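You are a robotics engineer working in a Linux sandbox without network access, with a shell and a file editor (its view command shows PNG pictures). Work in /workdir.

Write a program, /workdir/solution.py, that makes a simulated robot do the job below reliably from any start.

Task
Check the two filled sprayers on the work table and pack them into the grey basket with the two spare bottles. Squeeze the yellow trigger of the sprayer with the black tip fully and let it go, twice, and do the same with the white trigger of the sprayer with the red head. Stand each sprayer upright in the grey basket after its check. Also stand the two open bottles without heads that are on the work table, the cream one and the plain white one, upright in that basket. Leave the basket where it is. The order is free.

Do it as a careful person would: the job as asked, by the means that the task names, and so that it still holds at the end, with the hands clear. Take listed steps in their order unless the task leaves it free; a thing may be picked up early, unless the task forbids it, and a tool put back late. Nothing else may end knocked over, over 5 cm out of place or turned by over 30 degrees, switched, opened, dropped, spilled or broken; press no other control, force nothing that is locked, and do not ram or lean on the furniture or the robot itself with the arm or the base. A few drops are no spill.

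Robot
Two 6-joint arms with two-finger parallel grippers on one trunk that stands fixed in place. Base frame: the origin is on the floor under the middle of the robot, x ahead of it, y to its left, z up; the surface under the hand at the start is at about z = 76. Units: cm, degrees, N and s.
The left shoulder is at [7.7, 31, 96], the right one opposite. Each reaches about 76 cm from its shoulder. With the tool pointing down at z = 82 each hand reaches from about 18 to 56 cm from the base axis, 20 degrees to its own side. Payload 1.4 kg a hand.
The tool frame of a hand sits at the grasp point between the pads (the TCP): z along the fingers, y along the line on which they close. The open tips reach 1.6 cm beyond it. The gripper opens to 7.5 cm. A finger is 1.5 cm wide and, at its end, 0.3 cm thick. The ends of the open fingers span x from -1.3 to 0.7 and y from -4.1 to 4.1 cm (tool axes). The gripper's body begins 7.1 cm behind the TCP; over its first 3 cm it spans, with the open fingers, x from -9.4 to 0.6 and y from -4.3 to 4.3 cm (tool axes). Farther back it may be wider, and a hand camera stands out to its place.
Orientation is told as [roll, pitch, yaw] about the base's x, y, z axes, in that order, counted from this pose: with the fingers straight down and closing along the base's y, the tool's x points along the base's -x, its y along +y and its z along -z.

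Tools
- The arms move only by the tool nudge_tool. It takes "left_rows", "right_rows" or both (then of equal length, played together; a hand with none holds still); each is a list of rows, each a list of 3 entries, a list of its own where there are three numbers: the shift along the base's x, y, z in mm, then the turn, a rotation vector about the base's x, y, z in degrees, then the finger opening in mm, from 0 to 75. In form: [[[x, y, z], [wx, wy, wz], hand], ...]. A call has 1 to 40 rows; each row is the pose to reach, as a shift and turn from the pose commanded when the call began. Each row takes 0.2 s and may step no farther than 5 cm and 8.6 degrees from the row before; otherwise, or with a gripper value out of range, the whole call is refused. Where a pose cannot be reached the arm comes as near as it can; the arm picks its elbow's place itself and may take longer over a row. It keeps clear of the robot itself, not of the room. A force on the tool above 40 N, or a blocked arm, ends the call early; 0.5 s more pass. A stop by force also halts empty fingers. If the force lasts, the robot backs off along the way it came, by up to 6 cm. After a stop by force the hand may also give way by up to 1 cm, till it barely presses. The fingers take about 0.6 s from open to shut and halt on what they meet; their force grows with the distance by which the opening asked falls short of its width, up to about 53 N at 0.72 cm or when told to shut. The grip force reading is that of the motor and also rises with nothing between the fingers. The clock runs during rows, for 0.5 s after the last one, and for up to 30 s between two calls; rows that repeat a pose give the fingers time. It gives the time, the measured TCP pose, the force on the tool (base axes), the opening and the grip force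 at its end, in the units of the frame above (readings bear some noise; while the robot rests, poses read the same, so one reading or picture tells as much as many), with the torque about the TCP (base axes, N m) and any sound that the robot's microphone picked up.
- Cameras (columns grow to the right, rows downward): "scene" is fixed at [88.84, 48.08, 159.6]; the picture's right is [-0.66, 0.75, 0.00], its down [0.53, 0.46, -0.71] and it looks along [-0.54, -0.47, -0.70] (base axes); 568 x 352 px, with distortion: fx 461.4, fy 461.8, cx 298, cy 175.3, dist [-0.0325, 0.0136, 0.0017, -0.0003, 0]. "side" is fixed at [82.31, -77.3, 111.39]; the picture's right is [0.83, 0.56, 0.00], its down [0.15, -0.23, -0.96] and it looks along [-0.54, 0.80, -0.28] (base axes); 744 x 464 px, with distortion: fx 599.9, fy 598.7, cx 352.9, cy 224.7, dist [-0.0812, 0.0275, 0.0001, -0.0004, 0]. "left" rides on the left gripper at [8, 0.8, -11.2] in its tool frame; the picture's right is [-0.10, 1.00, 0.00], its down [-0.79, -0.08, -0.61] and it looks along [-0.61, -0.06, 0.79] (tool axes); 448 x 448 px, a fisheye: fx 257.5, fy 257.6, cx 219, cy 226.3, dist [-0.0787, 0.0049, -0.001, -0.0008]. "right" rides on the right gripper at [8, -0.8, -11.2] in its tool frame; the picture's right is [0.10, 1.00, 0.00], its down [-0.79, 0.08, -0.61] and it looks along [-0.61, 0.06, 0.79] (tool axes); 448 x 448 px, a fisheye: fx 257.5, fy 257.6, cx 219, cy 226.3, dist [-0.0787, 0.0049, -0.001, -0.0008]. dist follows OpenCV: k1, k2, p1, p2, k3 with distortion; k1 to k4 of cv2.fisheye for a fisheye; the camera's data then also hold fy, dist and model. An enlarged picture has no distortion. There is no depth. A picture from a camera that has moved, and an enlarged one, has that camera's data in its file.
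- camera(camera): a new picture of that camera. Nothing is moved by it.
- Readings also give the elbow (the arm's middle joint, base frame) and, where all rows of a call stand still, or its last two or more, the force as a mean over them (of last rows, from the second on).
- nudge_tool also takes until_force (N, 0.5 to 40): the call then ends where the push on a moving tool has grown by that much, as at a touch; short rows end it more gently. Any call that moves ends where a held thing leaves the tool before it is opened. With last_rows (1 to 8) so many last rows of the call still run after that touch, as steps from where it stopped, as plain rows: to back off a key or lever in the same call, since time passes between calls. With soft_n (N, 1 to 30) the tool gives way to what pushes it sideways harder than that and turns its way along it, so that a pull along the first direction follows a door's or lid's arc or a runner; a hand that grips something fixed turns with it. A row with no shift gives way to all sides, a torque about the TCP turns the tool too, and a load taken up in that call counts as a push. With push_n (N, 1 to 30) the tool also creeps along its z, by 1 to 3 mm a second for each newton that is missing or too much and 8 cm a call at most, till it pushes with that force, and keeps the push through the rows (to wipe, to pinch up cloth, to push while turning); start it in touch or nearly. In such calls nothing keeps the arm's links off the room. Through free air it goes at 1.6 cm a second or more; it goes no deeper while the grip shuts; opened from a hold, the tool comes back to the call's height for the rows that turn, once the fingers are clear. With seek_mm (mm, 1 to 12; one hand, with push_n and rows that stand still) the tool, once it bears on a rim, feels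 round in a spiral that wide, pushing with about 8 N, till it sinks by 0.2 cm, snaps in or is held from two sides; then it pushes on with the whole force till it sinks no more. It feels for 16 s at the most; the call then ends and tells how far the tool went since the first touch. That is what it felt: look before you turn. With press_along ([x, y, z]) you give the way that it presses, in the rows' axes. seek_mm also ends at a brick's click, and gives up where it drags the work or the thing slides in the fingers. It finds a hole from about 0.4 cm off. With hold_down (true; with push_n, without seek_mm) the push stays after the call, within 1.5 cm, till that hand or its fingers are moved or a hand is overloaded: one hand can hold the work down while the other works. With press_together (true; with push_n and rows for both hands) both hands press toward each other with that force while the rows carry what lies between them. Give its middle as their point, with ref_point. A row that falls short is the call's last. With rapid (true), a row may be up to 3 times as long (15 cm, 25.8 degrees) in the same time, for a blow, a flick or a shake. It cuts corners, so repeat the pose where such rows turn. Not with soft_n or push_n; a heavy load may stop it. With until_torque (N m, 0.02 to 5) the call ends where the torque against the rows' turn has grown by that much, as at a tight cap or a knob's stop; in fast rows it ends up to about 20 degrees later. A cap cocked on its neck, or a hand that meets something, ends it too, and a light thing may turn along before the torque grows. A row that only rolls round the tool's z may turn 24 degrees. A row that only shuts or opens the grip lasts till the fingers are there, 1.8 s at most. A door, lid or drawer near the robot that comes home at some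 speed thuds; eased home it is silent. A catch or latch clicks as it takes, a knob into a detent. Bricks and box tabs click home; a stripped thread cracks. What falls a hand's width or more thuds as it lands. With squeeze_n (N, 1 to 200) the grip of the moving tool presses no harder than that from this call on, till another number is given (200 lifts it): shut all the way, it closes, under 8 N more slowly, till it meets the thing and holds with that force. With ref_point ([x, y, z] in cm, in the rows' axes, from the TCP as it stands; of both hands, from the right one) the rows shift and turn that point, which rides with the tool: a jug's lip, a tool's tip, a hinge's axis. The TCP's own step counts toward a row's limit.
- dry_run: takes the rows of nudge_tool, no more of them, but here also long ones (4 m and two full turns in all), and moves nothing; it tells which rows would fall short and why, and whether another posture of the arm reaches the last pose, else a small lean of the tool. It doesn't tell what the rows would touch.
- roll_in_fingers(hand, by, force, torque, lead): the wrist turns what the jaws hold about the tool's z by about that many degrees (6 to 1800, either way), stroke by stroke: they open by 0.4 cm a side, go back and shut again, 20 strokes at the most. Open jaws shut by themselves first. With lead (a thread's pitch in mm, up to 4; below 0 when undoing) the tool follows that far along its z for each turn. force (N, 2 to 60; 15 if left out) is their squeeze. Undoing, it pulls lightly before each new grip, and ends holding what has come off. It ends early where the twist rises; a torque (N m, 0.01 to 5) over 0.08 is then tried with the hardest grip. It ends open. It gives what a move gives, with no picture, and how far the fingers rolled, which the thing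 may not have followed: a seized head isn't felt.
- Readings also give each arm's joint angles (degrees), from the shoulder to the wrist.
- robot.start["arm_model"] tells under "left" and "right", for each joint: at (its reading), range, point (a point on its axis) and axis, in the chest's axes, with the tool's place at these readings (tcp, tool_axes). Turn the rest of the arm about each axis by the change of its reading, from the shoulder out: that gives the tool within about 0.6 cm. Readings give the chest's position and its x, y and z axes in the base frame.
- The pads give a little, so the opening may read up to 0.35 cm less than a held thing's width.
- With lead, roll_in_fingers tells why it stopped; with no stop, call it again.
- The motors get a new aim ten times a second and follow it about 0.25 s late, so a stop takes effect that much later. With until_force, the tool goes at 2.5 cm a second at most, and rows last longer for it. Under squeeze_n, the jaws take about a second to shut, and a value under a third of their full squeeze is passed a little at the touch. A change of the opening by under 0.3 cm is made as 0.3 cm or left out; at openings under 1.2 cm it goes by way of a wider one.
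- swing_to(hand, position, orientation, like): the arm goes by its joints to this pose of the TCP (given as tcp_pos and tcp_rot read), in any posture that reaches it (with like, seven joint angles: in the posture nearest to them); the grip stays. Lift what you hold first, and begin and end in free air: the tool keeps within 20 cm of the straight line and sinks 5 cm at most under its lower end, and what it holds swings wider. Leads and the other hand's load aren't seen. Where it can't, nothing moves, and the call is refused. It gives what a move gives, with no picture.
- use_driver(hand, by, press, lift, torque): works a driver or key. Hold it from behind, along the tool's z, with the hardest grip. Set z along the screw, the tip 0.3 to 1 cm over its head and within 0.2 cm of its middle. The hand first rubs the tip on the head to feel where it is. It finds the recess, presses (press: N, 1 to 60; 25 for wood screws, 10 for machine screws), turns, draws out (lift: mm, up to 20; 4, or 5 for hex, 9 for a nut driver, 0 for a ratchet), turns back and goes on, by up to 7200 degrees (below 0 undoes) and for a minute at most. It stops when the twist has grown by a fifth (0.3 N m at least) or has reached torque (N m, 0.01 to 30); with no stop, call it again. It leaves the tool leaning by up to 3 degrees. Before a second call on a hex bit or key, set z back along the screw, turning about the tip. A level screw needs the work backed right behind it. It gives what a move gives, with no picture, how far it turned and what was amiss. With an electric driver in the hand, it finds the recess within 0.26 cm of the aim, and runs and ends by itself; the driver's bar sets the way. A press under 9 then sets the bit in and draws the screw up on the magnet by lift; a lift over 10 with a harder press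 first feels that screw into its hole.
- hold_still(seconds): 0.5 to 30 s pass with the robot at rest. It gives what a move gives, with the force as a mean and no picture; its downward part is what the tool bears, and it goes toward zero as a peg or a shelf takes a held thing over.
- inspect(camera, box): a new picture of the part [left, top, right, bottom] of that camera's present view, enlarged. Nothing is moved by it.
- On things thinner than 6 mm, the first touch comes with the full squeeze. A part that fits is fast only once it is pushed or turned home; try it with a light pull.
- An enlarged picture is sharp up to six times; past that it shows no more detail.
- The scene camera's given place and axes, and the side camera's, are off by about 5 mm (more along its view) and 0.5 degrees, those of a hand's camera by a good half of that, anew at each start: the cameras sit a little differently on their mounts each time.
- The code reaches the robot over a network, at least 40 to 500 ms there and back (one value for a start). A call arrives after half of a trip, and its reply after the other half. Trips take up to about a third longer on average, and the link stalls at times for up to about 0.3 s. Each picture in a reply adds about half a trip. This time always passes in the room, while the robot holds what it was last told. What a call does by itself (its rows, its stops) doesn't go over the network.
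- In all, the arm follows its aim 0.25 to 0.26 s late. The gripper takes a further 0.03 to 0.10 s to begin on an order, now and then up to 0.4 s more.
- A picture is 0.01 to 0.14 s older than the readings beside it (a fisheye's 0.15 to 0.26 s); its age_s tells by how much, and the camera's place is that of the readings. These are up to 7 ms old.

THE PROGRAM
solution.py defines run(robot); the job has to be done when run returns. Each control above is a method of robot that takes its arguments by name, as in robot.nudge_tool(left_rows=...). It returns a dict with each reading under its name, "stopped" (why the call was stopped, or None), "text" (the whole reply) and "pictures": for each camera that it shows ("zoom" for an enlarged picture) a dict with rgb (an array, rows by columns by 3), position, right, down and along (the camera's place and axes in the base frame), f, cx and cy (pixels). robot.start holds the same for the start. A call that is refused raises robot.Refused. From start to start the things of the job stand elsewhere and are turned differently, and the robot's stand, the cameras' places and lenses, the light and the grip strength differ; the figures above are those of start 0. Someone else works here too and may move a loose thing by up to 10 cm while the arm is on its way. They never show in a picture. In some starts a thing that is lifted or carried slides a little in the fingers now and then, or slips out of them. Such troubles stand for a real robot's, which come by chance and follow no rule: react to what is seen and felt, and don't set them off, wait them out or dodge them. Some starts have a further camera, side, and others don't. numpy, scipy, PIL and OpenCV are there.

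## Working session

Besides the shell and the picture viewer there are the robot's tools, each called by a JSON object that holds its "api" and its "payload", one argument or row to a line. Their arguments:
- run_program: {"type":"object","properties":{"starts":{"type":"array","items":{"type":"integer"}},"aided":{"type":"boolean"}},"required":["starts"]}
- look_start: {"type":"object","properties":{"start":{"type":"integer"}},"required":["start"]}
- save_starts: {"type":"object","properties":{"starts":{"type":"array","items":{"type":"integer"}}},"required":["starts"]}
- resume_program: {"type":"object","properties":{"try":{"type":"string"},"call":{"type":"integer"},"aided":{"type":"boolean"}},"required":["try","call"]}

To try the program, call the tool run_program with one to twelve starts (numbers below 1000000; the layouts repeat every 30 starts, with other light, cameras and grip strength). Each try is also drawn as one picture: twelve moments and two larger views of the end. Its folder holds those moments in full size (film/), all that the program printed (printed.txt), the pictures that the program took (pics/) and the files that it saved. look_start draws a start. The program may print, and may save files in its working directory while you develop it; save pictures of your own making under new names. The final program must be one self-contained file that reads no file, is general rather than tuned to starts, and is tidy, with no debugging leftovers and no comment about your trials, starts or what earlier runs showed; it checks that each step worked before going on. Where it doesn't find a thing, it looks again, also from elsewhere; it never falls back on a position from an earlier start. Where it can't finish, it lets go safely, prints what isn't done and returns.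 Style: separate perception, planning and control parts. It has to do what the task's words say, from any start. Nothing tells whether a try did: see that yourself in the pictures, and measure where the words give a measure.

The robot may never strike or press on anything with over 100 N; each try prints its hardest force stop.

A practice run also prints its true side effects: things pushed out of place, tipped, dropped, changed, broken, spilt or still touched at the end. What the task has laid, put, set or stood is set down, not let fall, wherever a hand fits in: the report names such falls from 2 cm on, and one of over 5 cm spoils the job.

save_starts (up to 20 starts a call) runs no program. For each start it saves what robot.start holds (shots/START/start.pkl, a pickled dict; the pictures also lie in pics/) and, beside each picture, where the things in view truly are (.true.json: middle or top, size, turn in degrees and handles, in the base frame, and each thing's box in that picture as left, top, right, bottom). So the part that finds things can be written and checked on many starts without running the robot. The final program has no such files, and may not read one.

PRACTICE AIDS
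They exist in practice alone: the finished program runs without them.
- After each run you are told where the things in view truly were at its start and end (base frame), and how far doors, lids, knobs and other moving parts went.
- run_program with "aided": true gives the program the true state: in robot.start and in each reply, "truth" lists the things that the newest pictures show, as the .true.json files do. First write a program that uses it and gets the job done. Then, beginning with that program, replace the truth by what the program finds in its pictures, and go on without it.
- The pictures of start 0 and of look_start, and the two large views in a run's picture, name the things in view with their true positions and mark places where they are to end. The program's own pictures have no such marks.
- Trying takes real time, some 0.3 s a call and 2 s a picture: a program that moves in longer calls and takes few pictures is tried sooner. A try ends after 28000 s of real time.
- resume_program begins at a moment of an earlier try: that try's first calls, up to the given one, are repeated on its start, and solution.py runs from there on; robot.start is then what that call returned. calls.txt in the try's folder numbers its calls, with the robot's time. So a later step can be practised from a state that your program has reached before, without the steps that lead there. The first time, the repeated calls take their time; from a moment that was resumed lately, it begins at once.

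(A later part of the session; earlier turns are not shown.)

```bash
cd /workdir && cat build.sh && wc -l src/*.py && cat src/p0_head.py src/p1_shapes.py
```

```text
#!/bin/bash
# build.sh [dev [extra.py]] : concatenates the parts into solution.py
cd /workdir
P="src/p0_head.py src/p1_shapes.py src/p1b_arm.py src/p2_perception.py src/p2b_scene.py src/p3_planning.py src/p4_control.py"
if [ "$1" = dev ]; then cat $P devhooks.py $2 > solution.py; else cat $P | grep -v '# DEV$' > solution.py; fi
python3 -m py_compile solution.py && wc -l solution.py
   86 src/p0_head.py
  237 src/p1_shapes.py
   85 src/p1b_arm.py
  420 src/p2_perception.py
  162 src/p2b_scene.py
  341 src/p3_planning.py
  281 src/p4_control.py
 1612 total
"""Check two trigger sprayers and stand them, with two spare bottles, in a basket.

Lengths are in cm and poses are 4 x 4 matrices in the robot's base frame.
The file has five parts: geometry, shapes, perception, planning and control.
"""
import collections
import itertools

import cv2
import numpy as np
from scipy.spatial.transform import Rotation

TABLE_Z = 76.0
HANDS = ("left", "right")
UP = np.array([0.0, 0.0, 1.0])


# ---------------------------------------------------------------------------
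# Geometry
# ---------------------------------------------------------------------------

TOOL_DOWN = np.diag([-1.0, 1.0, -1.0])


def pose(rotation=None, position=(0.0, 0.0, 0.0)):
    T = np.eye(4)
    if rotation is not None:
        T[:3, :3] = rotation
    T[:3, 3] = position
    return T


def inverse(T):
    return np.linalg.inv(T)


def transform(T, points):
    return np.asarray(points, float) @ T[:3, :3].T + T[:3, 3]


def shifted(T, shift):
    return pose(T[:3, :3], T[:3, 3] + shift)


def turn(vector):
    return Rotation.from_rotvec(vector).as_matrix()


def turn_between(A, B):
    """Rotation vector, in base axes, that takes pose A to pose B."""
    return Rotation.from_matrix(B[:3, :3] @ A[:3, :3].T).as_rotvec()


def nudges(steps, pivot):
    """For each step, the pose that turns by step[3:] about pivot and shifts by step[:3]."""
    poses = np.tile(np.eye(4), (len(steps), 1, 1))
    poses[:, :3, :3] = turn(steps[:, 3:])
    poses[:, :3, 3] = pivot - poses[:, :3, :3] @ pivot + steps[:, :3]
    return poses


def on_table(x, y, heading=0.0, z=TABLE_Z):
    return pose(turn(UP * heading), (x, y, z))


def heading_of(T):
    return np.arctan2(T[1, 0], T[0, 0])


def tilt_of(T):
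    return np.degrees(np.arccos(np.clip(T[2, 2], -1, 1)))


def wrap(angle):
    return (angle + np.pi) % (2 * np.pi) - np.pi


def unit(v):
    return v / np.maximum(np.linalg.norm(v, axis=-1, keepdims=True), 1e-9)


def tool_axes(pitch, heading):
    """Tool leaning by pitch from straight down towards heading (both in degrees)."""
    return Rotation.from_euler("xyz", [0, -pitch, heading], degrees=True).as_matrix() @ TOOL_DOWN


# ---------------------------------------------------------------------------
# Shapes
# ---------------------------------------------------------------------------
# A thing's own frame has its origin in the middle of its foot and z up.
# A sprayer sprays along x; the basket's long side lies along x.

PALE, GREY, RED, YELLOW, DARK = range(5)

BODY_PROFILE = [(3.73, 0.0), (4.01, 0.24), (4.58, 6.2), (4.63, 6.83), (4.47, 7.19), (1.98, 9.52)]
NECK_PROFILE = [(2.07, 9.62), (1.62, 13.95)]
MOUTH_PROFILE = [(1.32, 13.9), (1.27, 15.5)]
COLLAR_PROFILE = [(1.58, 14.1), (1.68, 15.25), (1.5, 15.83)]
STEM_PROFILE = [(1.1, 15.8), (0.88, 16.97)]
NOZZLE_PROFILE = [(0.67, 0.08), (0.65, 1.08), (0.26, 1.27)]
HEAD_SIDES = [[(-0.97, 16.84), (1.01, 17.02), (1.46, 17.87), (-1.13, 18.43)],
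              [(-1.15, 18.6), (1.38, 17.89), (4.52, 19.48), (3.98, 20.79)]]
TAIL_TOP = [(0.12, 19.44), (-1.16, 19.18), (-2.4, 18.42), (-3.65, 17.31)]
TAIL_UNDERSIDE = [(0.04, 19.25), (-1.14, 18.98), (-2.32, 18.2), (-3.67, 17.05)]
TRIGGER_FRONT = [(3.64, 18.91), (3.67, 16.95), (4.32, 14.95), (5.19, 13.26)]
TRIGGER_BACK = [(2.61, 18.4), (2.61, 16.83), (3.57, 14.79), (4.74, 13.21)]
TRIGGER_PIVOT = np.array([3.2, 0.0, 18.9])
TRIGGER_TRAVEL = 20.0

# Basket sections: half length, half width, corner radius, height.
BASKET_WALL = [(14.36, 9.86, 2.67, 0.0), (15.0, 10.74, 3.59, 0.84), (16.1, 11.9, 4.4, 8.6)]
BASKET_LIP = [(16.72, 12.5, 4.95, 8.95), (16.76, 12.54, 4.95, 9.18), (16.5, 12.3, 4.6, 9.3)]
BASKET_HANDLE = [(16.6, 6.39, 8.96), (16.72, 3.33, 9.97), (16.69, 0.96, 10.7)]
BASKET_FLOOR = (13.8, 9.6, 0.3)

# Outline of a finger as its own hand's camera sees it (tool axes, y from the pad's face).
FINGER_OUTLINE = np.array([
    [-6.32, 0.75, -2.74], [-4.53, 0.22, -3.04], [-1.71, 0.02, 0.06], [-0.43, 0.03, 1.54],
    [0.49, 0.07, 1.56], [0.61, 0.21, 1.57], [0.59, 0.69, -0.98], [0.61, 0.76, -1.32],
    [0.62, 1.18, -2.35], [0.65, 1.53, -3.28]])


class Part:
    """A convex piece of a thing. Its outline shows in front of pieces of a lower layer."""

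    def __init__(self, points, tone, layer=0, weight=1.0):
        self.points = np.asarray(points, float)
        self.tone, self.layer, self.weight = tone, layer, weight


def lathe(profile, steps):
    angle = np.arange(steps) * 2 * np.pi / steps
    return np.vstack([np.c_[r * np.cos(angle), r * np.sin(angle), np.full(steps, z)]
                      for r, z in profile])


def slab(side, half_width):
    return np.array([[x, s * half_width, z] for x, z in side for s in (-1, 1)])


def strip(front, back, half_width):
    return [slab(front[i:i + 2] + back[i:i + 2], half_width) for i in range(len(front) - 1)]


def rounded_rectangle(a, b, r, z):
    """A closed ring of points, with some along the straight sides as well."""
    t = np.linspace(0, np.pi / 2, 6)
    quarter = np.vstack([[[a, (b - r) / 3]],
                         np.c_[a - r + r * np.cos(t), b - r + r * np.sin(t)],
                         [[(a - r) * k / 5, b] for k in (3, 1)]])
    half = np.vstack([quarter, quarter[::-1] * [-1, 1]])
    ring = np.vstack([half, -half])
    return np.c_[ring, np.full(len(ring), z)]


def bottle_parts():
    return [Part(lathe(BODY_PROFILE, 32), PALE), Part(lathe(NECK_PROFILE, 24), PALE)]


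def spare_parts():
    return bottle_parts() + [Part(lathe(MOUTH_PROFILE, 20), PALE)]


def trigger_parts(tone, angle=0.0):
    R = turn([0, np.radians(angle), 0])
    return [Part((points - TRIGGER_PIVOT) @ R.T + TRIGGER_PIVOT, tone, 1)
            for points in strip(TRIGGER_FRONT, TRIGGER_BACK, 0.6)]


def head_parts(shell, trim, tip):
    nozzle = lathe(NOZZLE_PROFILE, 12) @ turn([0, np.radians(68.3), 0]).T + [4.3, 0, 20.1]
    shells = ([lathe(STEM_PROFILE, 16)] + [slab(side, 0.87) for side in HEAD_SIDES]
              + strip(TAIL_TOP, TAIL_UNDERSIDE, 0.7))
    return ([Part(lathe(COLLAR_PROFILE, 24), trim, 1), Part(nozzle, tip, 2)]
            + [Part(points, shell, 2) for points in shells])


def basket_parts():
    wall = np.vstack([rounded_rectangle(*section) for section in BASKET_WALL])
    lip = np.vstack([rounded_rectangle(*section) for section in BASKET_LIP])
    handle = np.array([[x - inset, s * y, z] for x, y, z in BASKET_HANDLE
                       for s in (-1, 1) for inset in (0, 0.6)])
    return [Part(wall, GREY, 0, 0.3), Part(lip, GREY, 1),
            Part(handle, GREY, 1, 0.5), Part(handle * [-1, 1, 1], GREY, 1, 0.5)]


def basket_panels():
    """The basket's wall as small convex pieces, which hide what is behind them."""
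    low, high = rounded_rectangle(*BASKET_WALL[0]), rounded_rectangle(*BASKET_LIP[1])
    ends = np.abs(high[:, 0]) > 16
    high[ends, 2] += np.clip(1.6 - 0.2 * np.abs(high[ends, 1]), 0, None)
    return [np.array([low[i - 1], low[i], high[i - 1], high[i]]) for i in range(len(low))]


def gripper_pieces(width):
    """Convex pieces of a gripper that its own camera sees (tool axes)."""
    tip = np.array([[0.7, 0, 1.6], [-0.5, 0, 1.6], [0.7, 0.3, 1.6], [0.7, 0, -1.3],
                    [0.7, 0.8, -1.3], [-3.5, 0, -1.3]])
    root = np.array([[0.7, 0, -1.3], [0.7, 0.8, -1.3], [-3.5, 0, -1.3], [0.7, 1.7, -3.6],
                     [-9, 0.4, -3.8], [0.7, 1.7, -6.3], [-9, 0.4, -6.3], [0.7, 0, -6.3]])
    pieces = [(piece + [0, width / 2, 0]) * [1, s, 1] for piece in (tip, root) for s in (-1, 1)]
    body = [[x, y, z] for x in (0.8, -9.4) for y in (-4.5, -2, 0, 2, 4.5) for z in (-6.0, -10.5)]
    return pieces + [np.array(body)]


def convex_distance(coordinates, faces):
    """Distance to a convex region, a little short near its corners; faces are (normal, offset)."""
    return np.max([sum(n * c for n, c in zip(normal, coordinates) if n) - offset
                   for *normal, offset in faces], axis=0)


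def bottle_distance(points, with_head):
    x, y, z = np.moveaxis(points, -1, 0)
    around = (np.hypot(x, y), z)
    body = convex_distance(around, [(0, -1, 0), (1, -0.096, 3.98), (1, 0, 4.6), (0.68, 0.73, 8.3)])
    neck = convex_distance(around, [(0, -1, -7), (1, 0.1, 3.05), (0, 1, 15.8), (0.7, 0.7, 12.1)])
    distance = np.minimum(body, neck)
    if with_head:
        beside = np.maximum(np.abs(y) - 0.87, 0)
        head = convex_distance((x, z), [(-1, 0, 3.7), (1, 0, 5.6), (0, 1, 21.1), (0, -1, -15.8),
                                        (-0.37, 0.93, 18.3), (-0.7, 0.7, 14.7)])
        trigger = convex_distance((x, z), [(-1, 0, -2.5), (1, 0, 5.3), (0, 1, 18), (0, -1, -13.1)])
        distance = np.minimum(distance, np.hypot(np.maximum(np.minimum(head, trigger), 0), beside))
    return distance


def rectangle_distance(x, y, a, b, r):
    """Signed distance to a rounded rectangle, negative inside."""
    u, v = np.abs(x) - a + r, np.abs(y) - b + r
    return np.hypot(np.maximum(u, 0), np.maximum(v, 0)) + np.minimum(np.maximum(u, v), 0) - r


def basket_distance(points):
    x, y, z = np.moveaxis(points, -1, 0)
    flare = np.clip(z / 9.0, 0, 1) * 1.7
    across = rectangle_distance(x, y, 14.6 + flare, 10.35 + flare, 3.0 + flare)
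    rim = 9.3 + np.clip(2.0 - 0.25 * np.abs(y), 0, 1.4)
    return np.hypot(np.maximum(np.abs(across) - 0.4, 0), np.maximum(z - rim, 0))


class Frame:
    """A pose, given in its parent frame or else in the base frame."""

    def __init__(self, T, parent=None):
        self.T, self.parent = T, parent
        self.pivot = np.zeros(3)

    def world(self):
        return self.T if self.parent is None else self.parent.world() @ self.T

    def chain(self):
        return [self] + ([] if self.parent is None else self.parent.chain())

    def step_from(self, T):
        """The shift of the pivot and the turn, in its own axes, that took the frame here from T."""
        change = inverse(T) @ self.T
        return np.r_[transform(change, self.pivot) - self.pivot, turn_between(np.eye(4), change)]

    def attach(self, parent):
        T = self.world()
        self.T, self.parent = (T if parent is None else inverse(parent.world()) @ T), parent


class Thing(Frame):
    """Something on the table. Its pose means nothing while found is False."""
    has_head = False
    radius = 5.6

    def __init__(self, name, parts):
        super().__init__(on_table(0, 0))
        self.name, self.parts = name, parts
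        self.found = False

    def position(self):
        return self.world()[:3, 3]

    def pieces(self):
        return [part.points for part in self.parts]

    def distance(self, points, T=None):
        local = transform(inverse(self.world() if T is None else T), points)
        return self.local_distance(local)


class Basket(Thing):
    radius = 19.0

    def __init__(self):
        super().__init__("grey basket", basket_parts())

    def pieces(self):
        return basket_panels()

    def local_distance(self, points):
        return basket_distance(points)

    def holds(self, position):
        x, y, _ = transform(inverse(self.T), position)
        return rectangle_distance(x, y, *BASKET_FLOOR[:2], 2.5) < 0


class Bottle(Thing):
    def __init__(self, name, parts=None):
        super().__init__(name, parts or spare_parts())

    def local_distance(self, points):
        return bottle_distance(points, self.has_head)


class Sprayer(Bottle):
    has_head = True

    def __init__(self, name, shell, trim, tip):
        self.fixed_parts = bottle_parts() + head_parts(shell, trim, tip)
        super().__init__(name, self.fixed_parts + trigger_parts(trim))
        self.trim = trim
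        self.squeezes = 0

    def show_trigger(self, angle):
        self.angle = angle  # DEV
        self.parts = self.fixed_parts + trigger_parts(self.trim, angle)
```

```bash
cd /workdir && cat src/p1b_arm.py src/p3_planning.py
```

```text
# Balls (x, y, z, radius) that enclose the gripper in tool axes; a finger's y counts from its pad.
FINGER_BALLS = np.array([[0.1, 0.2, 0.9, 0.8], [-0.7, 0.3, -0.7, 1.3], [-1.4, 0.5, -3.2, 2.0],
                         [-4.8, 0.5, -4.2, 1.8], [-8.0, 0.5, -4.9, 1.6]])
GRIPPER_BALLS = np.array([[x, y, -8.0, 2.8] for x in (-1.5, -4.4, -7.3) for y in (-2.3, 2.3)]
                         + [[-4.4, 0, z, 3.4] for z in (-12.0, -15.5, -19.0)]
                         + [[1.0, 0, -12.5, 1.6], [4.5, 0, -12.5, 1.6], [8.5, 0, -12.0, 2.6]])
WRIST_IN_TOOL = np.array([-4.4, 0.0, -16.6])
UPPER_ARM, FOREARM, WRIST_LINK = 26.4, 25.22, 7.4
FOREARM_CRANK = 13.76
JOINT_LIMITS = np.array([[-120, 120], [-88, 118], [2, 175], [-88, 88], [-88, 88], [-118, 118]])
FULL_WIDTH = 7.5


def carried(poses, balls):
    """The balls as they lie at each of many poses."""
    centres = balls[:, :3] @ np.swapaxes(poses[:, :3, :3], 1, 2) + poses[:, None, :3, 3]
    return np.concatenate([centres, np.tile(balls[:, 3:], (len(poses), 1, 1))], -1)


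class Arm:
    """An arm: the tool's pose as read, the hand where it truly is, and what it holds."""

    def __init__(self, name):
        self.name = name
        self.side = 1 if name == "left" else -1
        self.base = np.array([6.0, 30.0 * self.side, 96.0])
        self.reading = Frame(np.eye(4))
        self.hand = Frame(np.eye(4), self.reading)
        self.width = FULL_WIDTH
        self.load = None

    def tool(self):
        return self.hand.world()

    def take(self, bottle):
        bottle.pivot = transform(inverse(bottle.T), self.tool()[:3, 3])
        bottle.attach(self.hand)
        self.load = bottle

    def leave(self, height):
        """Note that the load now stands upright on a surface at that height."""
        bottle, self.load = self.load, None
        T = bottle.world()
        bottle.T = on_table(*T[:2, 3], heading_of(T), height)
        bottle.parent, bottle.pivot = None, np.zeros(3)

    def bearing(self, position):
        return np.degrees(np.arctan2(position[1] - self.base[1], position[0] - self.base[0]))

    def postures(self, tools):
        """For many true tool poses: the room left to the limits (cm) and the links' balls."""
        read = tools @ inverse(self.hand.T)
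        wrist = read[:, :3, :3] @ WRIST_IN_TOOL + read[:, :3, 3]
        out = unit((wrist - self.base) * [1, 1, 0])
        across = np.cross(UP, out)
        x, y, z = np.moveaxis(read[:, :3, :3], 2, 0)
        pitch = np.arctan2((z * out).sum(1), -z[:, 2])
        link = np.sin(pitch)[:, None] * out - np.cos(pitch)[:, None] * UP
        shoulder, knuckle = self.base + 2.0 * out, wrist - WRIST_LINK * link
        span = np.linalg.norm(knuckle - shoulder, axis=1)
        bend = np.arccos(np.clip((span ** 2 - UPPER_ARM ** 2 - FOREARM ** 2)
                                 / (2 * UPPER_ARM * FOREARM), -1, 1))
        lean = (np.arctan2(((knuckle - shoulder) * out).sum(1), (knuckle - shoulder)[:, 2])
                - np.arctan2(FOREARM * np.sin(bend), UPPER_ARM + FOREARM * np.cos(bend)))
        joints = np.degrees([np.arctan2(out[:, 1], out[:, 0]), lean, bend,
                             np.pi - pitch - lean - bend, np.arcsin((z * across).sum(1)),
                             np.arctan2(-(x * across).sum(1), (y * across).sum(1))]).T
        joints += [0, 0, FOREARM_CRANK, -FOREARM_CRANK, 0, 0]
        play = np.minimum(joints - JOINT_LIMITS[:, 0], JOINT_LIMITS[:, 1] - joints).min(1)
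        room = np.minimum(play / 3, UPPER_ARM + FOREARM - span)
        elbow = shoulder + UPPER_ARM * (np.sin(lean)[:, None] * out + np.cos(lean)[:, None] * UP)
        centres = ([shoulder + (elbow - shoulder) * k / 4 for k in range(4)]
                   + [elbow + (knuckle - elbow) * k / 4 for k in range(5)]
                   + [wrist + 4.0 * np.cross(link, across)])
        return room, np.dstack([np.stack(centres, 1), np.full((len(tools), len(centres)), 4.2)])

    def gripper_balls(self, tools, width):
        finger = FINGER_BALLS + [0, width / 2, 0, 0]
        return carried(tools, np.vstack([finger, finger * [1, -1, 1, 1], GRIPPER_BALLS]))

    def balls(self):
        tool = self.tool()[None]
        return np.vstack([self.postures(tool)[1][0], self.gripper_balls(tool, self.width)[0]])


# ---------------------------------------------------------------------------
# Planning: grips, places in the basket, and paths that keep clear
# ---------------------------------------------------------------------------

ROOMY = 2.0        # clearance beyond which more is no better
TIGHT = 0.3        # the least clearance that is accepted
STANDOFF = 5.0     # how far the hand keeps back along its fingers before and after a grip
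HOVER = 1.5        # how high a bottle is lifted to move it over the table
OVER_RIM = 11.3    # how high a bottle is lifted to go into the basket
SLOTS = np.array([[-8.9, -4.7], [-3.0, 4.7], [3.0, -4.7], [8.9, 4.7]])
SWINGS = np.arange(-90, 91, 15)

BODY_BALLS = np.array([[2.8 * np.cos(a), 2.8 * np.sin(a), 1.3, 1.4] for a in np.arange(8) * np.pi / 4]
                      + [[0, 0, 5.6, 4.7]])
NECK_BALLS = np.array([[0, 0, 11.0, 2.1], [0, 0, 14.2, 1.8]])
HEAD_BALLS = np.array([[-2.4, 0, 18.0, 1.6], [0.6, 0, 18.2, 2.0], [4.0, 0, 19.7, 1.7],
                       [4.2, 0, 14.8, 1.7]])

Transfer = collections.namedtuple("Transfer", "score arm bottle grip start target")


def backed(tools, distance=STANDOFF):
    return tools @ pose(position=(0, 0, -distance))


def raised(poses, height):
    return pose(position=height * UP) @ poses


def between(A, B, shares):
    """Poses on the straight ways from the poses A to the poses B: ways by shares by 4 by 4."""
    turns = Rotation.from_matrix(B[:, :3, :3] @ np.swapaxes(A[:, :3, :3], 1, 2)).as_rotvec()
    partial = turn((turns[:, None] * shares[:, None]).reshape(-1, 3)).reshape(len(A), -1, 3, 3)
    poses = np.repeat(A[:, None], len(shares), axis=1)
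    poses[..., :3, :3] = partial @ poses[..., :3, :3]
    poses[..., :3, 3] += (B - A)[:, None, :3, 3] * shares[:, None]
    return poses


def separation(A, B):
    """How far apart poses are, a turn counting as the way of a point 15 cm out."""
    cosine = ((A[..., :3, :3] * B[..., :3, :3]).sum((-1, -2)) - 1) / 2
    return np.hypot(np.linalg.norm((A - B)[..., :3, 3], axis=-1), 15 * np.arccos(np.clip(cosine, -1, 1)))


def upper_balls(bottle):
    return np.vstack([NECK_BALLS, HEAD_BALLS]) if bottle.has_head else NECK_BALLS


def gaps(balls, others):
    """The least gap between each set of balls and the other balls."""
    apart = np.linalg.norm(balls[:, :, None, :3] - others[..., None, :, :3], axis=-1)
    return (apart - balls[:, :, None, 3] - others[..., None, :, 3]).min((1, 2))


class Space:
    """The room that one arm has among things at given poses."""

    def __init__(self, scene, arm, layout, without=None):
        self.arm = arm
        self.layout = {thing: T for thing, T in layout.items() if thing is not without}
        other = scene.other(arm)
        self.other_arm = other.gripper_balls(rest_pose(other)[None], FULL_WIDTH)[0, 10::3] + [0, 0, 0, 3]

    def margins(self, tools, load=None):
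        """The room at each tool pose; load gives, for each, the balls of what is carried."""
        room, links = self.arm.postures(tools)
        result = np.minimum(room, 5.0)
        some = room > -0.5
        if not some.any():
            return result
        hand = self.arm.gripper_balls(tools[some], FULL_WIDTH if load is None else 3.5)
        x, y, z, r = np.moveaxis(hand, -1, 0)
        floor = TABLE_Z + np.clip(np.abs(y) - 46, 0, 8)
        limits = [(z - r - floor).min(1), gaps(hand[:, -1:], links[some, :4])]
        if load is not None:
            hand = np.concatenate([hand, load[some]], 1)
        x, y, z, r = np.moveaxis(hand, -1, 0)
        mount = np.hypot(np.hypot(x - self.arm.base[0], np.abs(y) - abs(self.arm.base[1])),
                         np.maximum(z - 98, 0)) - 7.0
        limits.append((np.minimum(mount, np.maximum(x - 11, z - 92)) - r).min(1))
        balls = np.concatenate([hand, links[some, 5:]], 1)
        limits.append(gaps(balls[:, 10::2], self.other_arm) - 2.0)
        clear = np.full(balls.shape[:2], np.inf)
        for thing, T in self.layout.items():
            near = ((np.linalg.norm(balls[..., :2] - T[:2, 3], axis=-1) < thing.radius + 10)
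                    & (balls[..., 2] < TABLE_Z + 31))
            clear[near] = np.minimum(clear[near], thing.distance(balls[near][:, :3], T) - balls[near][:, 3])
        result[some] = np.min(limits + [clear.min(1), result[some]], axis=0)
        return result


def rest_pose(arm):
    """Out of the other arm's way, with the hand's camera looking over the table."""
    return pose(tool_axes(32, -8 * arm.side), (27.0, 29.0 * arm.side, 111.0))


def route(space, start, goal, bottle=None, rng=np.random.default_rng(0)):
    """Tool poses whose straight joins lead from start to goal and keep clear, or None."""
    balls = None
    if bottle is not None:
        balls = carried(bottle.T[None], np.vstack([BODY_BALLS, upper_balls(bottle)]))[0]

    def margins(tools):
        return space.margins(tools, None if balls is None else carried(tools, balls))

    ends = margins(np.array([start, goal])) - 0.3

    def clear(A, B, wanted, steps):
        tools = between(*np.broadcast_arrays(A, B), np.linspace(0, 1, steps)).reshape(-1, 4, 4)
        needed = np.minimum(wanted, np.minimum(ends[0] + 0.12 * separation(tools, start),
                                               ends[1] + 0.12 * separation(tools, goal)))
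        return (margins(tools) >= needed).reshape(-1, steps).all(1)

    def shortest_clear(paths, wanted):
        for path in sorted(paths, key=lambda path: separation(path[:-1], path[1:]).sum())[:12]:
            if clear(path[:-1], path[1:], wanted, 50).all():
                return path[1:]

    for wanted in (3.0, 2.5, 2.0, 1.5, 1.0, 0.5):
        direct = shortest_clear([np.array([start, goal])], wanted)
        if direct is not None:
            return direct
        vias = detours(space.arm, start, goal, bottle is None, rng)
        vias = vias[margins(vias) > wanted][:120]
        if not len(vias):
            continue
        out, back = clear(start[None], vias, wanted, 14), clear(vias, goal[None], wanted, 14)
        paths = [np.array([start, via, goal]) for via in vias[out & back]]
        if out.any() and back.any():
            first, second = (vias[rng.choice(np.flatnonzero(seen), 120)] for seen in (out, back))
            joined = clear(first, second, wanted, 14)
            paths += [np.array([start, A, B, goal]) for A, B in zip(first[joined], second[joined])]
        path = shortest_clear(paths, wanted)
        if path is not None:
            return path
    return None


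def detours(arm, start, goal, may_lean, rng, count=600):
    """Random poses around the way from start to goal; a carried bottle stays upright in them."""
    vias = between(start[None], goal[None], np.clip(rng.uniform(-0.3, 1.3, count), 0, 1))[0]
    size = rng.uniform(0.2, 1, (count, 1))
    vias[:, :3, 3] += rng.uniform([-14, -14, 0], [14, 14, 20], (count, 3)) * size
    turns = turn(rng.uniform(-1.2, 1.2, (count, 1)) * size * UP)
    if may_lean:
        turns = turns @ turn(rng.uniform(-0.6, 0.6, (count, 1)) * size * vias[:, :3, 1])
    vias[:, :3, :3] = turns @ vias[:, :3, :3]
    return vias


def grips_for(bottle):
    """Tool poses in the bottle's frame, and what speaks against each.

    An open bottle is taken by its neck, a sprayer by the flat sides of its head.
    """
    if bottle.has_head:
        ways = [(pitch, heading, (along, 0, 18.4), against) for pitch in range(15, 61, 5)
                for heading, along, against in ((0, 0.8, 0.0), (180, 1.5, 0.15))]
    else:
        ways = [(pitch, 0, (0, 0, height), against) for pitch in range(15, 66, 10)
                for height, against in ((12.8, 0.0), (14.2, 0.3))]
    return (np.array([pose(tool_axes(pitch, heading), at) for pitch, heading, at, _ in ways]),
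            np.array([against + 0.004 * abs(pitch - 40) for pitch, _, _, against in ways]))


def stances(arm, spot, grips):
    """Poses of a bottle at spot that swing each grip to either side of straight out."""
    headings = np.radians(arm.bearing(spot) + SWINGS) - np.arctan2(-grips[:, 0, 1], grips[:, 1, 1])[:, None]
    poses = np.tile(pose(position=spot), headings.shape + (1, 1))
    poses[..., :3, :3] = turn(headings.reshape(-1, 1) * UP).reshape(headings.shape + (3, 3))
    return poses


def strain(arm, tools):
    """What speaks against tool poses: a wrist turned aside and an arm stretched out."""
    out = (tools[..., :3, 3] - arm.base) * [1, 1, 0]
    ahead = np.cross(tools[..., :3, 1], UP)
    aside = np.arccos(np.clip((unit(out) * unit(ahead)).sum(-1), -1, 1))
    return 0.25 * aside + 0.01 * np.maximum(np.linalg.norm(out, axis=-1) - 40, 0)


def grip_margins(space, bottle, poses, grips, lift):
    """The room for taking up or setting down a bottle at each of poses (grips by stances)."""
    tools = (poses @ grips[:, None]).reshape(-1, 4, 4)
    load = carried(poses.reshape(-1, 4, 4), upper_balls(bottle))
    result = np.full(len(tools), ROOMY)
    for height in (lift, None, 0.0, lift / 2):
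        some = result > 0
        if some.any():
            result[some] = np.minimum(result[some], (
                space.margins(backed(tools[some])) if height is None else
                space.margins(raised(tools[some], height), load[some] + [0, 0, height, 0]) if height else
                np.minimum(space.margins(tools[some]), space.margins(tools[some], load[some]))))
    return (result - strain(space.arm, tools) * (result > 0) * result / ROOMY).reshape(poses.shape[:2])


def best_stances(space, bottle, spot, grips, lift):
    """For each grip, the score and the pose of the best way to stand the bottle at spot."""
    poses = stances(space.arm, spot, grips)
    scores = grip_margins(space, bottle, poses, grips, lift)
    return scores.max(1), poses[np.arange(len(grips)), scores.argmax(1)]


def pick_options(space, bottle, T, grips):
    """For each grip, the score and the bottle's pose; an open bottle is alike all round."""
    if not bottle.has_head:
        return best_stances(space, bottle, T[:3, 3], grips, HOVER)
    poses = np.tile(T, (len(grips), 1, 1))
    return grip_margins(space, bottle, poses[:, None], grips, HOVER)[:, 0], poses


def squeeze_grips():
    """Tool poses in a sprayer's frame with one fingertip on the trigger and one behind the collar."""
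    grips = []
    for pitch, heading in itertools.product((72, 68, 64), (90, -90)):
        R = tool_axes(pitch, heading)
        grips.append(pose(R, [1.5, 0.15 * np.sign(heading), 15.1] - R @ [-0.4, 0, 1.6]))
    return np.array(grips)


def squeeze_options(space, poses):
    """The score of each squeeze grip at each pose of the sprayer."""
    tools = (poses[:, None] @ squeeze_grips()).reshape(-1, 4, 4)
    margins = np.minimum(space.margins(tools), space.margins(backed(tools, 3.0)) + 0.5)
    scores = np.minimum(margins, ROOMY) - 1.5 * strain(space.arm, tools)
    return scores.reshape(len(poses), -1) - np.repeat([0.0, 0.2, 0.5], 2)


def plan_squeeze(scene, sprayer):
    """The score, arm and grip of the best way to squeeze a sprayer where it stands."""
    options = []
    for arm in scene.arms.values():
        scores = squeeze_options(Space(scene, arm, scene.layout(), sprayer), sprayer.T[None])[0]
        options.append((scores.max(), arm, squeeze_grips()[scores.argmax()]))
    return max(options, key=lambda option: option[0])


def plan_turn(scene, sprayer, wanted):
    """A transfer that stands a sprayer nearby, turned so that wanted(space, poses) scores well."""
    grips, against = grips_for(sprayer)
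    best = None
    for arm in scene.arms.values():
        space = Space(scene, arm, scene.layout(), sprayer)
        picks = pick_options(space, sprayer, sprayer.T, grips)[0]
        if picks.max() < TIGHT:
            continue
        targets = np.array([shifted(sprayer.T, (ahead, 0, 0)) @ pose(turn(UP * angle))
                            for ahead in (0, 3, 6) for angle in np.radians(range(-105, 106, 15))])
        body = carried(targets, BODY_BALLS[-1:])[:, 0]
        free = np.min([thing.distance(body[:, :3], T) - body[:, 3] for thing, T in space.layout.items()], 0)
        uses = np.minimum(wanted(space, targets), np.where(body[:, 0] > body[0, 0], free - 1, ROOMY))
        places = grip_margins(space, sprayer, np.tile(targets, (len(grips), 1, 1, 1)), grips, HOVER)
        scores = (np.minimum(np.minimum(places, picks[:, None]), uses) - against[:, None]
                  - 0.01 * separation(targets, sprayer.T))
        g, t = np.unravel_index(scores.argmax(), scores.shape)
        if best is None or scores[g, t] > best.score:
            best = Transfer(scores[g, t], arm, sprayer, grips[g], sprayer.T, targets[t])
    return best


def arrangements(scene):
    """Sets of spots in the basket for the bottles still to come, around those that are in it."""
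    basket = scene.basket
    taken = [transform(inverse(basket.T), bottle.position())[:2] for bottle in scene.packed()]
    ways = []
    for mirror in (1, -1):
        spots = SLOTS * [1, mirror]
        for place in taken:
            spots = np.delete(spots, np.linalg.norm(spots - place, axis=1).argmin(), axis=0)
        for _ in range(40):
            apart = spots[:, None] - np.vstack([spots] + taken)
            distances = np.linalg.norm(apart, axis=-1)
            spots = spots + 0.3 * (unit(apart) * np.maximum(10.6 - distances, 0)[..., None]).sum(1)
            spots += 0.6 * (np.clip(spots, SLOTS[0], SLOTS[-1]) - spots)
        ways.append((distances[distances > 0].min(),
                     transform(basket.T, np.c_[spots, np.full(len(spots), BASKET_FLOOR[2])])))
    widest = max(gap for gap, _ in ways)
    return [spots for gap, spots in ways if gap > widest - 0.3]


def packing_options(scene, layout, bottle, spots):
    """The best transfer of a bottle to each of spots. A sprayer may have to be turned first."""
    grips, against = grips_for(bottle)
    best = [None] * len(spots)
    for arm in scene.arms.values():
        if np.linalg.norm((layout[bottle][:3, 3] - arm.base)[:2]) > 72:
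            continue
        space = Space(scene, arm, layout, bottle)
        picks, starts = pick_options(space, bottle, layout[bottle], grips)
        if picks.max() < 0:
            continue
        turned = (picks < 0.7) & bottle.has_head & (grips[:, 0, 2] > 0)
        picks = np.where(turned, 0.7, picks)
        usable = np.flatnonzero(picks > 0)
        for k, spot in enumerate(spots):
            places, targets = best_stances(space, bottle, spot, grips[usable], OVER_RIM)
            scores = np.minimum(picks[usable], places) - against[usable]
            g = usable[scores.argmax()]
            if best[k] is None or scores.max() > best[k].score:
                best[k] = Transfer(scores.max(), arm, bottle, grips[g],
                                   None if turned[g] else starts[g], targets[scores.argmax()])
    return best


def plan_packing(scene, bottles, breadth=4):
    """Transfers for all of bottles, in the order that leaves the most room at the worst step."""
    def rank(plan):
        scores = [transfer.score for transfer in plan[0]]
        left = [np.linalg.norm(spot[:2] - [6, 0]) for spot in plan[2]]
        return min(scores) + 0.1 * np.mean(scores) - 0.02 * max(left, default=0)

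    finished = []
    for spots in arrangements(scene):
        plans = [([], scene.layout(), list(spots))]
        for _ in bottles:
            longer = []
            for done, layout, free in plans:
                for bottle in bottles:
                    if any(transfer.bottle is bottle for transfer in done):
                        continue
                    for k, transfer in enumerate(packing_options(scene, layout, bottle, free)):
                        if transfer is not None:
                            longer.append((done + [transfer], {**layout, bottle: transfer.target},
                                           free[:k] + free[k + 1:]))
            plans = sorted(longer, key=rank, reverse=True)[:breadth] or plans
        finished += [plan for plan in plans if plan[0]]
    return max(finished, key=rank)[0] if finished else []


def plan_place(scene, arm, planned):
    """The pose in the basket for the arm's load as it now hangs, near the planned one if it can be."""
    space = Space(scene, arm, scene.layout())
    options = []
    for spot in np.vstack(arrangements(scene)):
        scores, targets = best_stances(space, arm.load, spot, inverse(arm.load.T)[None], OVER_RIM)
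        if scores[0] > 0:
            options.append((scores[0] - np.linalg.norm(spot - planned[:3, 3]), targets[0]))
    return max(options, key=lambda option: option[0])[1] if options else None
```

```bash
cd /workdir && cat src/p4_control.py
```

```text
# ---------------------------------------------------------------------------
# Control
# ---------------------------------------------------------------------------

SQUEEZES = 2
SQUEEZED_WIDTH = (4.5, 4.9)   # across the collar and a trigger that is fully in


class Setback(Exception):
    """A step did not work out; the message tells how."""


class Slip(Setback):
    """What the fingers held gave way."""


class Driver:
    """Moves the arms and takes pictures, and keeps the scene up to date with both."""

    def __init__(self, robot, scene):
        self.robot, self.scene = robot, scene
        self.opening = {name: FULL_WIDTH for name in HANDS}

    def play(self, arm, tools, openings=None, **options):
        """Send true tool poses as rows, counted from where the tool has got to."""
        if openings is None:
            openings = [self.opening[arm.name]] * len(tools)
        self.opening[arm.name] = openings[-1]
        for first in range(0, len(tools), 40):
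            now = arm.reading.T
            rows = [[(10 * (aim - now)[:3, 3]).tolist(), np.degrees(turn_between(now, aim)).tolist(),
                     float(10 * opening)]
                    for aim, opening in zip(np.array(tools[first:first + 40]) @ inverse(arm.hand.T),
                                            openings[first:])]
            reply = self.robot.nudge_tool(**{arm.name + "_rows": rows}, **options)
            self.scene.note(reply)
            self.last = reply  # DEV
            odd = [k + ": " + str(v) for k, v in reply.items() if "reach" in k or "sound" in k or "heard" in k]  # DEV
            if odd: print("   !!", odd)  # DEV
            if reply["stopped"]:
                kind = Slip if "left the tool" in reply["stopped"] else Setback
                raise kind(f"the {arm.name} arm {reply['stopped']}")

    def follow(self, arm, path, step):
        """Go along straight lines through the poses of path, gently from each to the next."""
        tools, last = [], arm.tool()
        for goal in path:
            count = int(np.ceil(np.pi / 2 * separation(last, goal) / step)) + 1
            shares = 0.5 - 0.5 * np.cos(np.pi * np.arange(1, count + 1) / count)
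            tools += list(between(last[None], goal[None], shares)[0])
            last = goal
        self.play(arm, tools + [last])
        if separation(arm.tool(), last) > 3.0:
            raise Setback(f"the {arm.name} arm did not get where it was sent")

    def settle(self, arm, goal, tolerance):
        """Work the tool onto goal against the friction and sag of the joints."""
        trace = []  # DEV
        for _ in range(7):
            tool = arm.tool()
            aligned = np.degrees(np.linalg.norm(turn_between(tool, goal))) < 1.5
            trace.append(f"{np.linalg.norm((tool - goal)[:3, 3]):.2f}" + "r" * (not aligned))  # DEV
            if aligned and np.linalg.norm((tool - goal)[:3, 3]) < tolerance:
                break
            self.follow(arm, [pose(tool[:3, :3], goal[:3, 3]) if aligned else goal], 1.0)
        print("   settle", *trace)  # DEV

    def travel(self, arm, goal):
        path = route(Space(self.scene, arm, self.scene.layout()), arm.tool(), goal, arm.load)
        if path is None:
            raise Setback(f"there is no clear way for the {arm.name} arm")
        self.follow(arm, path, 1.6 if arm.load else 2.1)

    def rest(self, arm):
        if separation(arm.tool(), rest_pose(arm)) > 3.0:
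            self.travel(arm, rest_pose(arm))

    def grip(self, arm, opening, force=200):
        self.play(arm, [arm.tool()] * 4, [opening] * 4, squeeze_n=force)

    def shoot(self, names):
        shots = {}
        for name in names:
            reply = self.robot.camera(camera=name)
            shots[name] = reply["pictures"][name]
            self.truth = reply.get("truth")  # DEV
        dev_log(self, shots)  # DEV
        return self.scene.develop(shots)

    def look(self, arm, *others, touched=None):
        pictures = self.shoot((arm.name,) + others)
        self.scene.update(pictures, touched)
        dev_draw(self, pictures)  # DEV
        return pictures


class Job:
    def __init__(self, robot):
        self.scene = Scene(robot.start)
        self.driver = Driver(robot, self.scene)

    def rise(self):
        """Bring the hands from where they start to their resting poses."""
        for arm in self.scene.arms.values():
            above = pose(tool_axes(16, 0), np.r_[arm.tool()[:2, 3], 104.0])
            self.driver.follow(arm, [above, rest_pose(arm)], 2.1)

    def survey(self):
        pictures = self.driver.shoot(self.scene.cameras)
        self.scene.survey(pictures)
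        dev_draw(self.driver, pictures)  # DEV

    def approach(self, arm, bottle, grip, stops, tolerance):
        """Bring the open hand to grip, a pose in the bottle's frame, looking at each of the stops."""
        driver = self.driver
        driver.rest(self.scene.other(arm))
        expected = bottle.T
        driver.focus = self.scene.things.index(bottle)  # DEV
        driver.travel(arm, backed(expected @ grip, stops[0]))
        pictures = driver.look(arm, "scene")
        for stop in stops[1:] + (0, 0, 0):
            if not bottle.found or separation(bottle.T, expected) > 2.5:
                raise Setback(f"the {bottle.name} is not where it was")
            if quality(pictures[:1], bottle)[0] < 0.3:
                raise Setback(f"the hand's camera does not make out the {bottle.name}")
            goal = backed(bottle.T @ grip, stop)
            if np.linalg.norm((arm.tool() - goal)[:3, 3]) < 1.5 * tolerance:
                return
            driver.settle(arm, goal, tolerance)
            pictures = driver.look(arm)
        if np.linalg.norm((arm.tool() - bottle.T @ grip)[:3, 3]) > 3 * tolerance:
            raise Setback(f"the hand does not line up with the {bottle.name}")

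    def back_off(self, arm, distance=STANDOFF):
        self.driver.follow(arm, [backed(arm.tool(), distance)], 1.0)

    def stroke(self, arm, sprayer, entry, openings, force):
        """Move the fingers while the hand keeps the one behind the collar where it is."""
        travel = np.clip((6.3 - np.r_[openings[1:], openings[-1]]) / 2, 0, 0.8)
        try:
            self.driver.play(arm, [shifted(entry, -way * sprayer.T[:3, 0]) for way in travel],
                             openings, squeeze_n=force)
        except Slip:
            self.driver.grip(arm, openings[-1], force)

    def squeeze(self, arm, sprayer):
        """One full squeeze of the trigger, and its release."""
        driver, entry = self.driver, arm.tool()
        self.stroke(arm, sprayer, entry, [6.8, 6.4, 6.0, 5.6, 5.2, 4.8, 4.4, 4.0, 3.6, 3.6, 3.6], 35)
        if arm.width > SQUEEZED_WIDTH[1]:
            driver.grip(arm, 3.6)
        sprayer.show_trigger(TRIGGER_TRAVEL)
        angle = trigger_angle(driver.look(arm, touched=sprayer)[0], sprayer)
        sprayer.show_trigger(0)
        print("   squeezed", arm.width, angle)  # DEV
        full = (SQUEEZED_WIDTH[0] < arm.width < SQUEEZED_WIDTH[1]
                or angle >= TRIGGER_TRAVEL and abs(arm.width - np.mean(SQUEEZED_WIDTH)) < 0.4)
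        sprayer.squeezes += full
        self.stroke(arm, sprayer, entry, [4.4, 4.8, 5.2, 5.6, 6.0, 6.4, 6.8, 7.2, 7.5, 7.5], 35)
        angle = trigger_angle(driver.look(arm, touched=sprayer)[0], sprayer)
        print("   released", arm.width, angle)  # DEV
        if not full:
            raise Setback(f"the trigger of the {sprayer.name} did not go all the way in")
        if angle > 4:
            raise Setback(f"the trigger of the {sprayer.name} has not come back")

    def check(self, sprayer):
        """Squeeze the trigger twice, or else turn the sprayer so that a hand can get at it."""
        score, arm, grip = plan_squeeze(self.scene, sprayer)
        if score < 1.0:
            move = plan_turn(self.scene, sprayer, lambda space, at: squeeze_options(space, at).max(1))
            if move is not None and move.score > max(score, 0) + TIGHT:
                return self.turn(move)
        if score < 0:
            raise Setback(f"there is no room to squeeze the {sprayer.name}")
        print("CHECK", sprayer.name, arm.name, round(score, 1))  # DEV
        self.approach(arm, sprayer, grip, (4.0, 1.8), 0.15)
        while sprayer.squeezes < SQUEEZES:
            self.driver.settle(arm, sprayer.T @ grip, 0.25)
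            self.squeeze(arm, sprayer)
        self.driver.settle(arm, sprayer.T @ grip, 0.3)
        self.back_off(arm, 3.5)

    def pick(self, move):
        arm, bottle, driver = move.arm, move.bottle, self.driver
        print("PICK", bottle.name, arm.name, round(move.score, 1), "pitch", round(tilt_of(move.grip)), np.round(move.grip[:3, 3], 1))  # DEV
        bottle.T = move.start
        self.approach(arm, bottle, move.grip, (STANDOFF,), 0.3)
        driver.grip(arm, 0.0, 45 if bottle.has_head else 20)
        print("   gripped", arm.width, driver.last[arm.name + "_finger_force"])  # DEV
        if not 1.0 < arm.width < 4.3:
            raise Setback(f"the fingers did not close on the {bottle.name}")
        self.origin = bottle.T
        arm.take(bottle)
        driver.follow(arm, [raised(arm.tool(), HOVER + 0.5)], 0.6)
        self.look_at_load(arm)

    def look_at_load(self, arm, *others):
        pictures = self.driver.look(arm, *others)
        print("   load", arm.width, np.round(inverse(arm.load.T)[:3, 3], 2), round(tilt_of(arm.load.T)), "z", round(arm.load.position()[2], 2), "q", np.round(quality(pictures[:1], arm.load), 2))  # DEV
        if arm.width < 0.8:
            raise Slip(f"the {arm.load.name} is no longer in the hand")

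    def set_down(self, arm, target):
        """Lower the load onto target, let go of it and see that it stands."""
        driver, bottle = self.driver, arm.load

        def tool_for(height):
            return raised(target, height) @ inverse(bottle.T)

        driver.follow(arm, [tool_for(1.0)], 1.2)
        driver.settle(arm, tool_for(1.0), 0.3)
        for _ in range(3):
            driver.follow(arm, [tool_for(-0.4)], 0.5)
            self.look_at_load(arm)
            if bottle.position()[2] < target[2, 3] + 0.4:
                break
        driver.play(arm, [arm.tool()] * 6, np.linspace(arm.width + 0.3, FULL_WIDTH, 6))
        arm.leave(target[2, 3])
        self.back_off(arm)
        pictures = driver.look(arm, "scene", touched=bottle)
        if not bottle.found or quality(pictures, bottle)[0] < 0.25:
            raise Setback(f"the {bottle.name} does not stand where it was set down")

    def turn(self, move):
        """Stand a sprayer down again close by, facing another way."""
        self.pick(move)
        arm = move.arm
        self.driver.travel(arm, raised(move.target, HOVER) @ inverse(arm.load.T))
        self.look_at_load(arm)
        self.set_down(arm, move.target)

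    def pack(self, move):
        arm, scene = move.arm, self.scene
        self.pick(move)
        target = move.target
        for _ in range(4):
            target = plan_place(scene, arm, target)
            if target is None:
                raise Setback(f"the {move.bottle.name} cannot be brought into the basket")
            above = raised(target, OVER_RIM) @ inverse(arm.load.T)
            if separation(arm.tool(), above) < 2.5:
                break
            self.driver.travel(arm, above)
            self.look_at_load(arm, "scene")
        print("PLACE", np.round(transform(inverse(scene.basket.T), target[:3, 3]), 1))  # DEV
        self.driver.settle(arm, above, 0.3)
        self.set_down(arm, target)

    def step(self):
        """Do the next thing that is due. False if there is none."""
        scene = self.scene
        waiting = [bottle for bottle in scene.bottles if bottle.found and bottle not in scene.packed()]
        if not waiting or not scene.basket.found:
            return False
        plan = plan_packing(scene, waiting)
        if not plan:
            raise Setback("nothing more can be reached")
        move = plan[0]
        if move.bottle.has_head and move.bottle.squeezes < SQUEEZES:
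            self.check(move.bottle)
        elif move.start is None:
            self.turn(plan_turn(scene, move.bottle, lambda space, at: grip_margins(
                space, move.bottle, at[None], move.grip[None], HOVER)[0]))
        else:
            self.pack(move)
        return True


def run(robot):
    job = Job(robot)
    job.rise()
    job.survey()
    for _ in range(12):
        if not job.step():
            break
    for arm in job.scene.arms.values():
        job.driver.rest(arm)
    job.survey()
```

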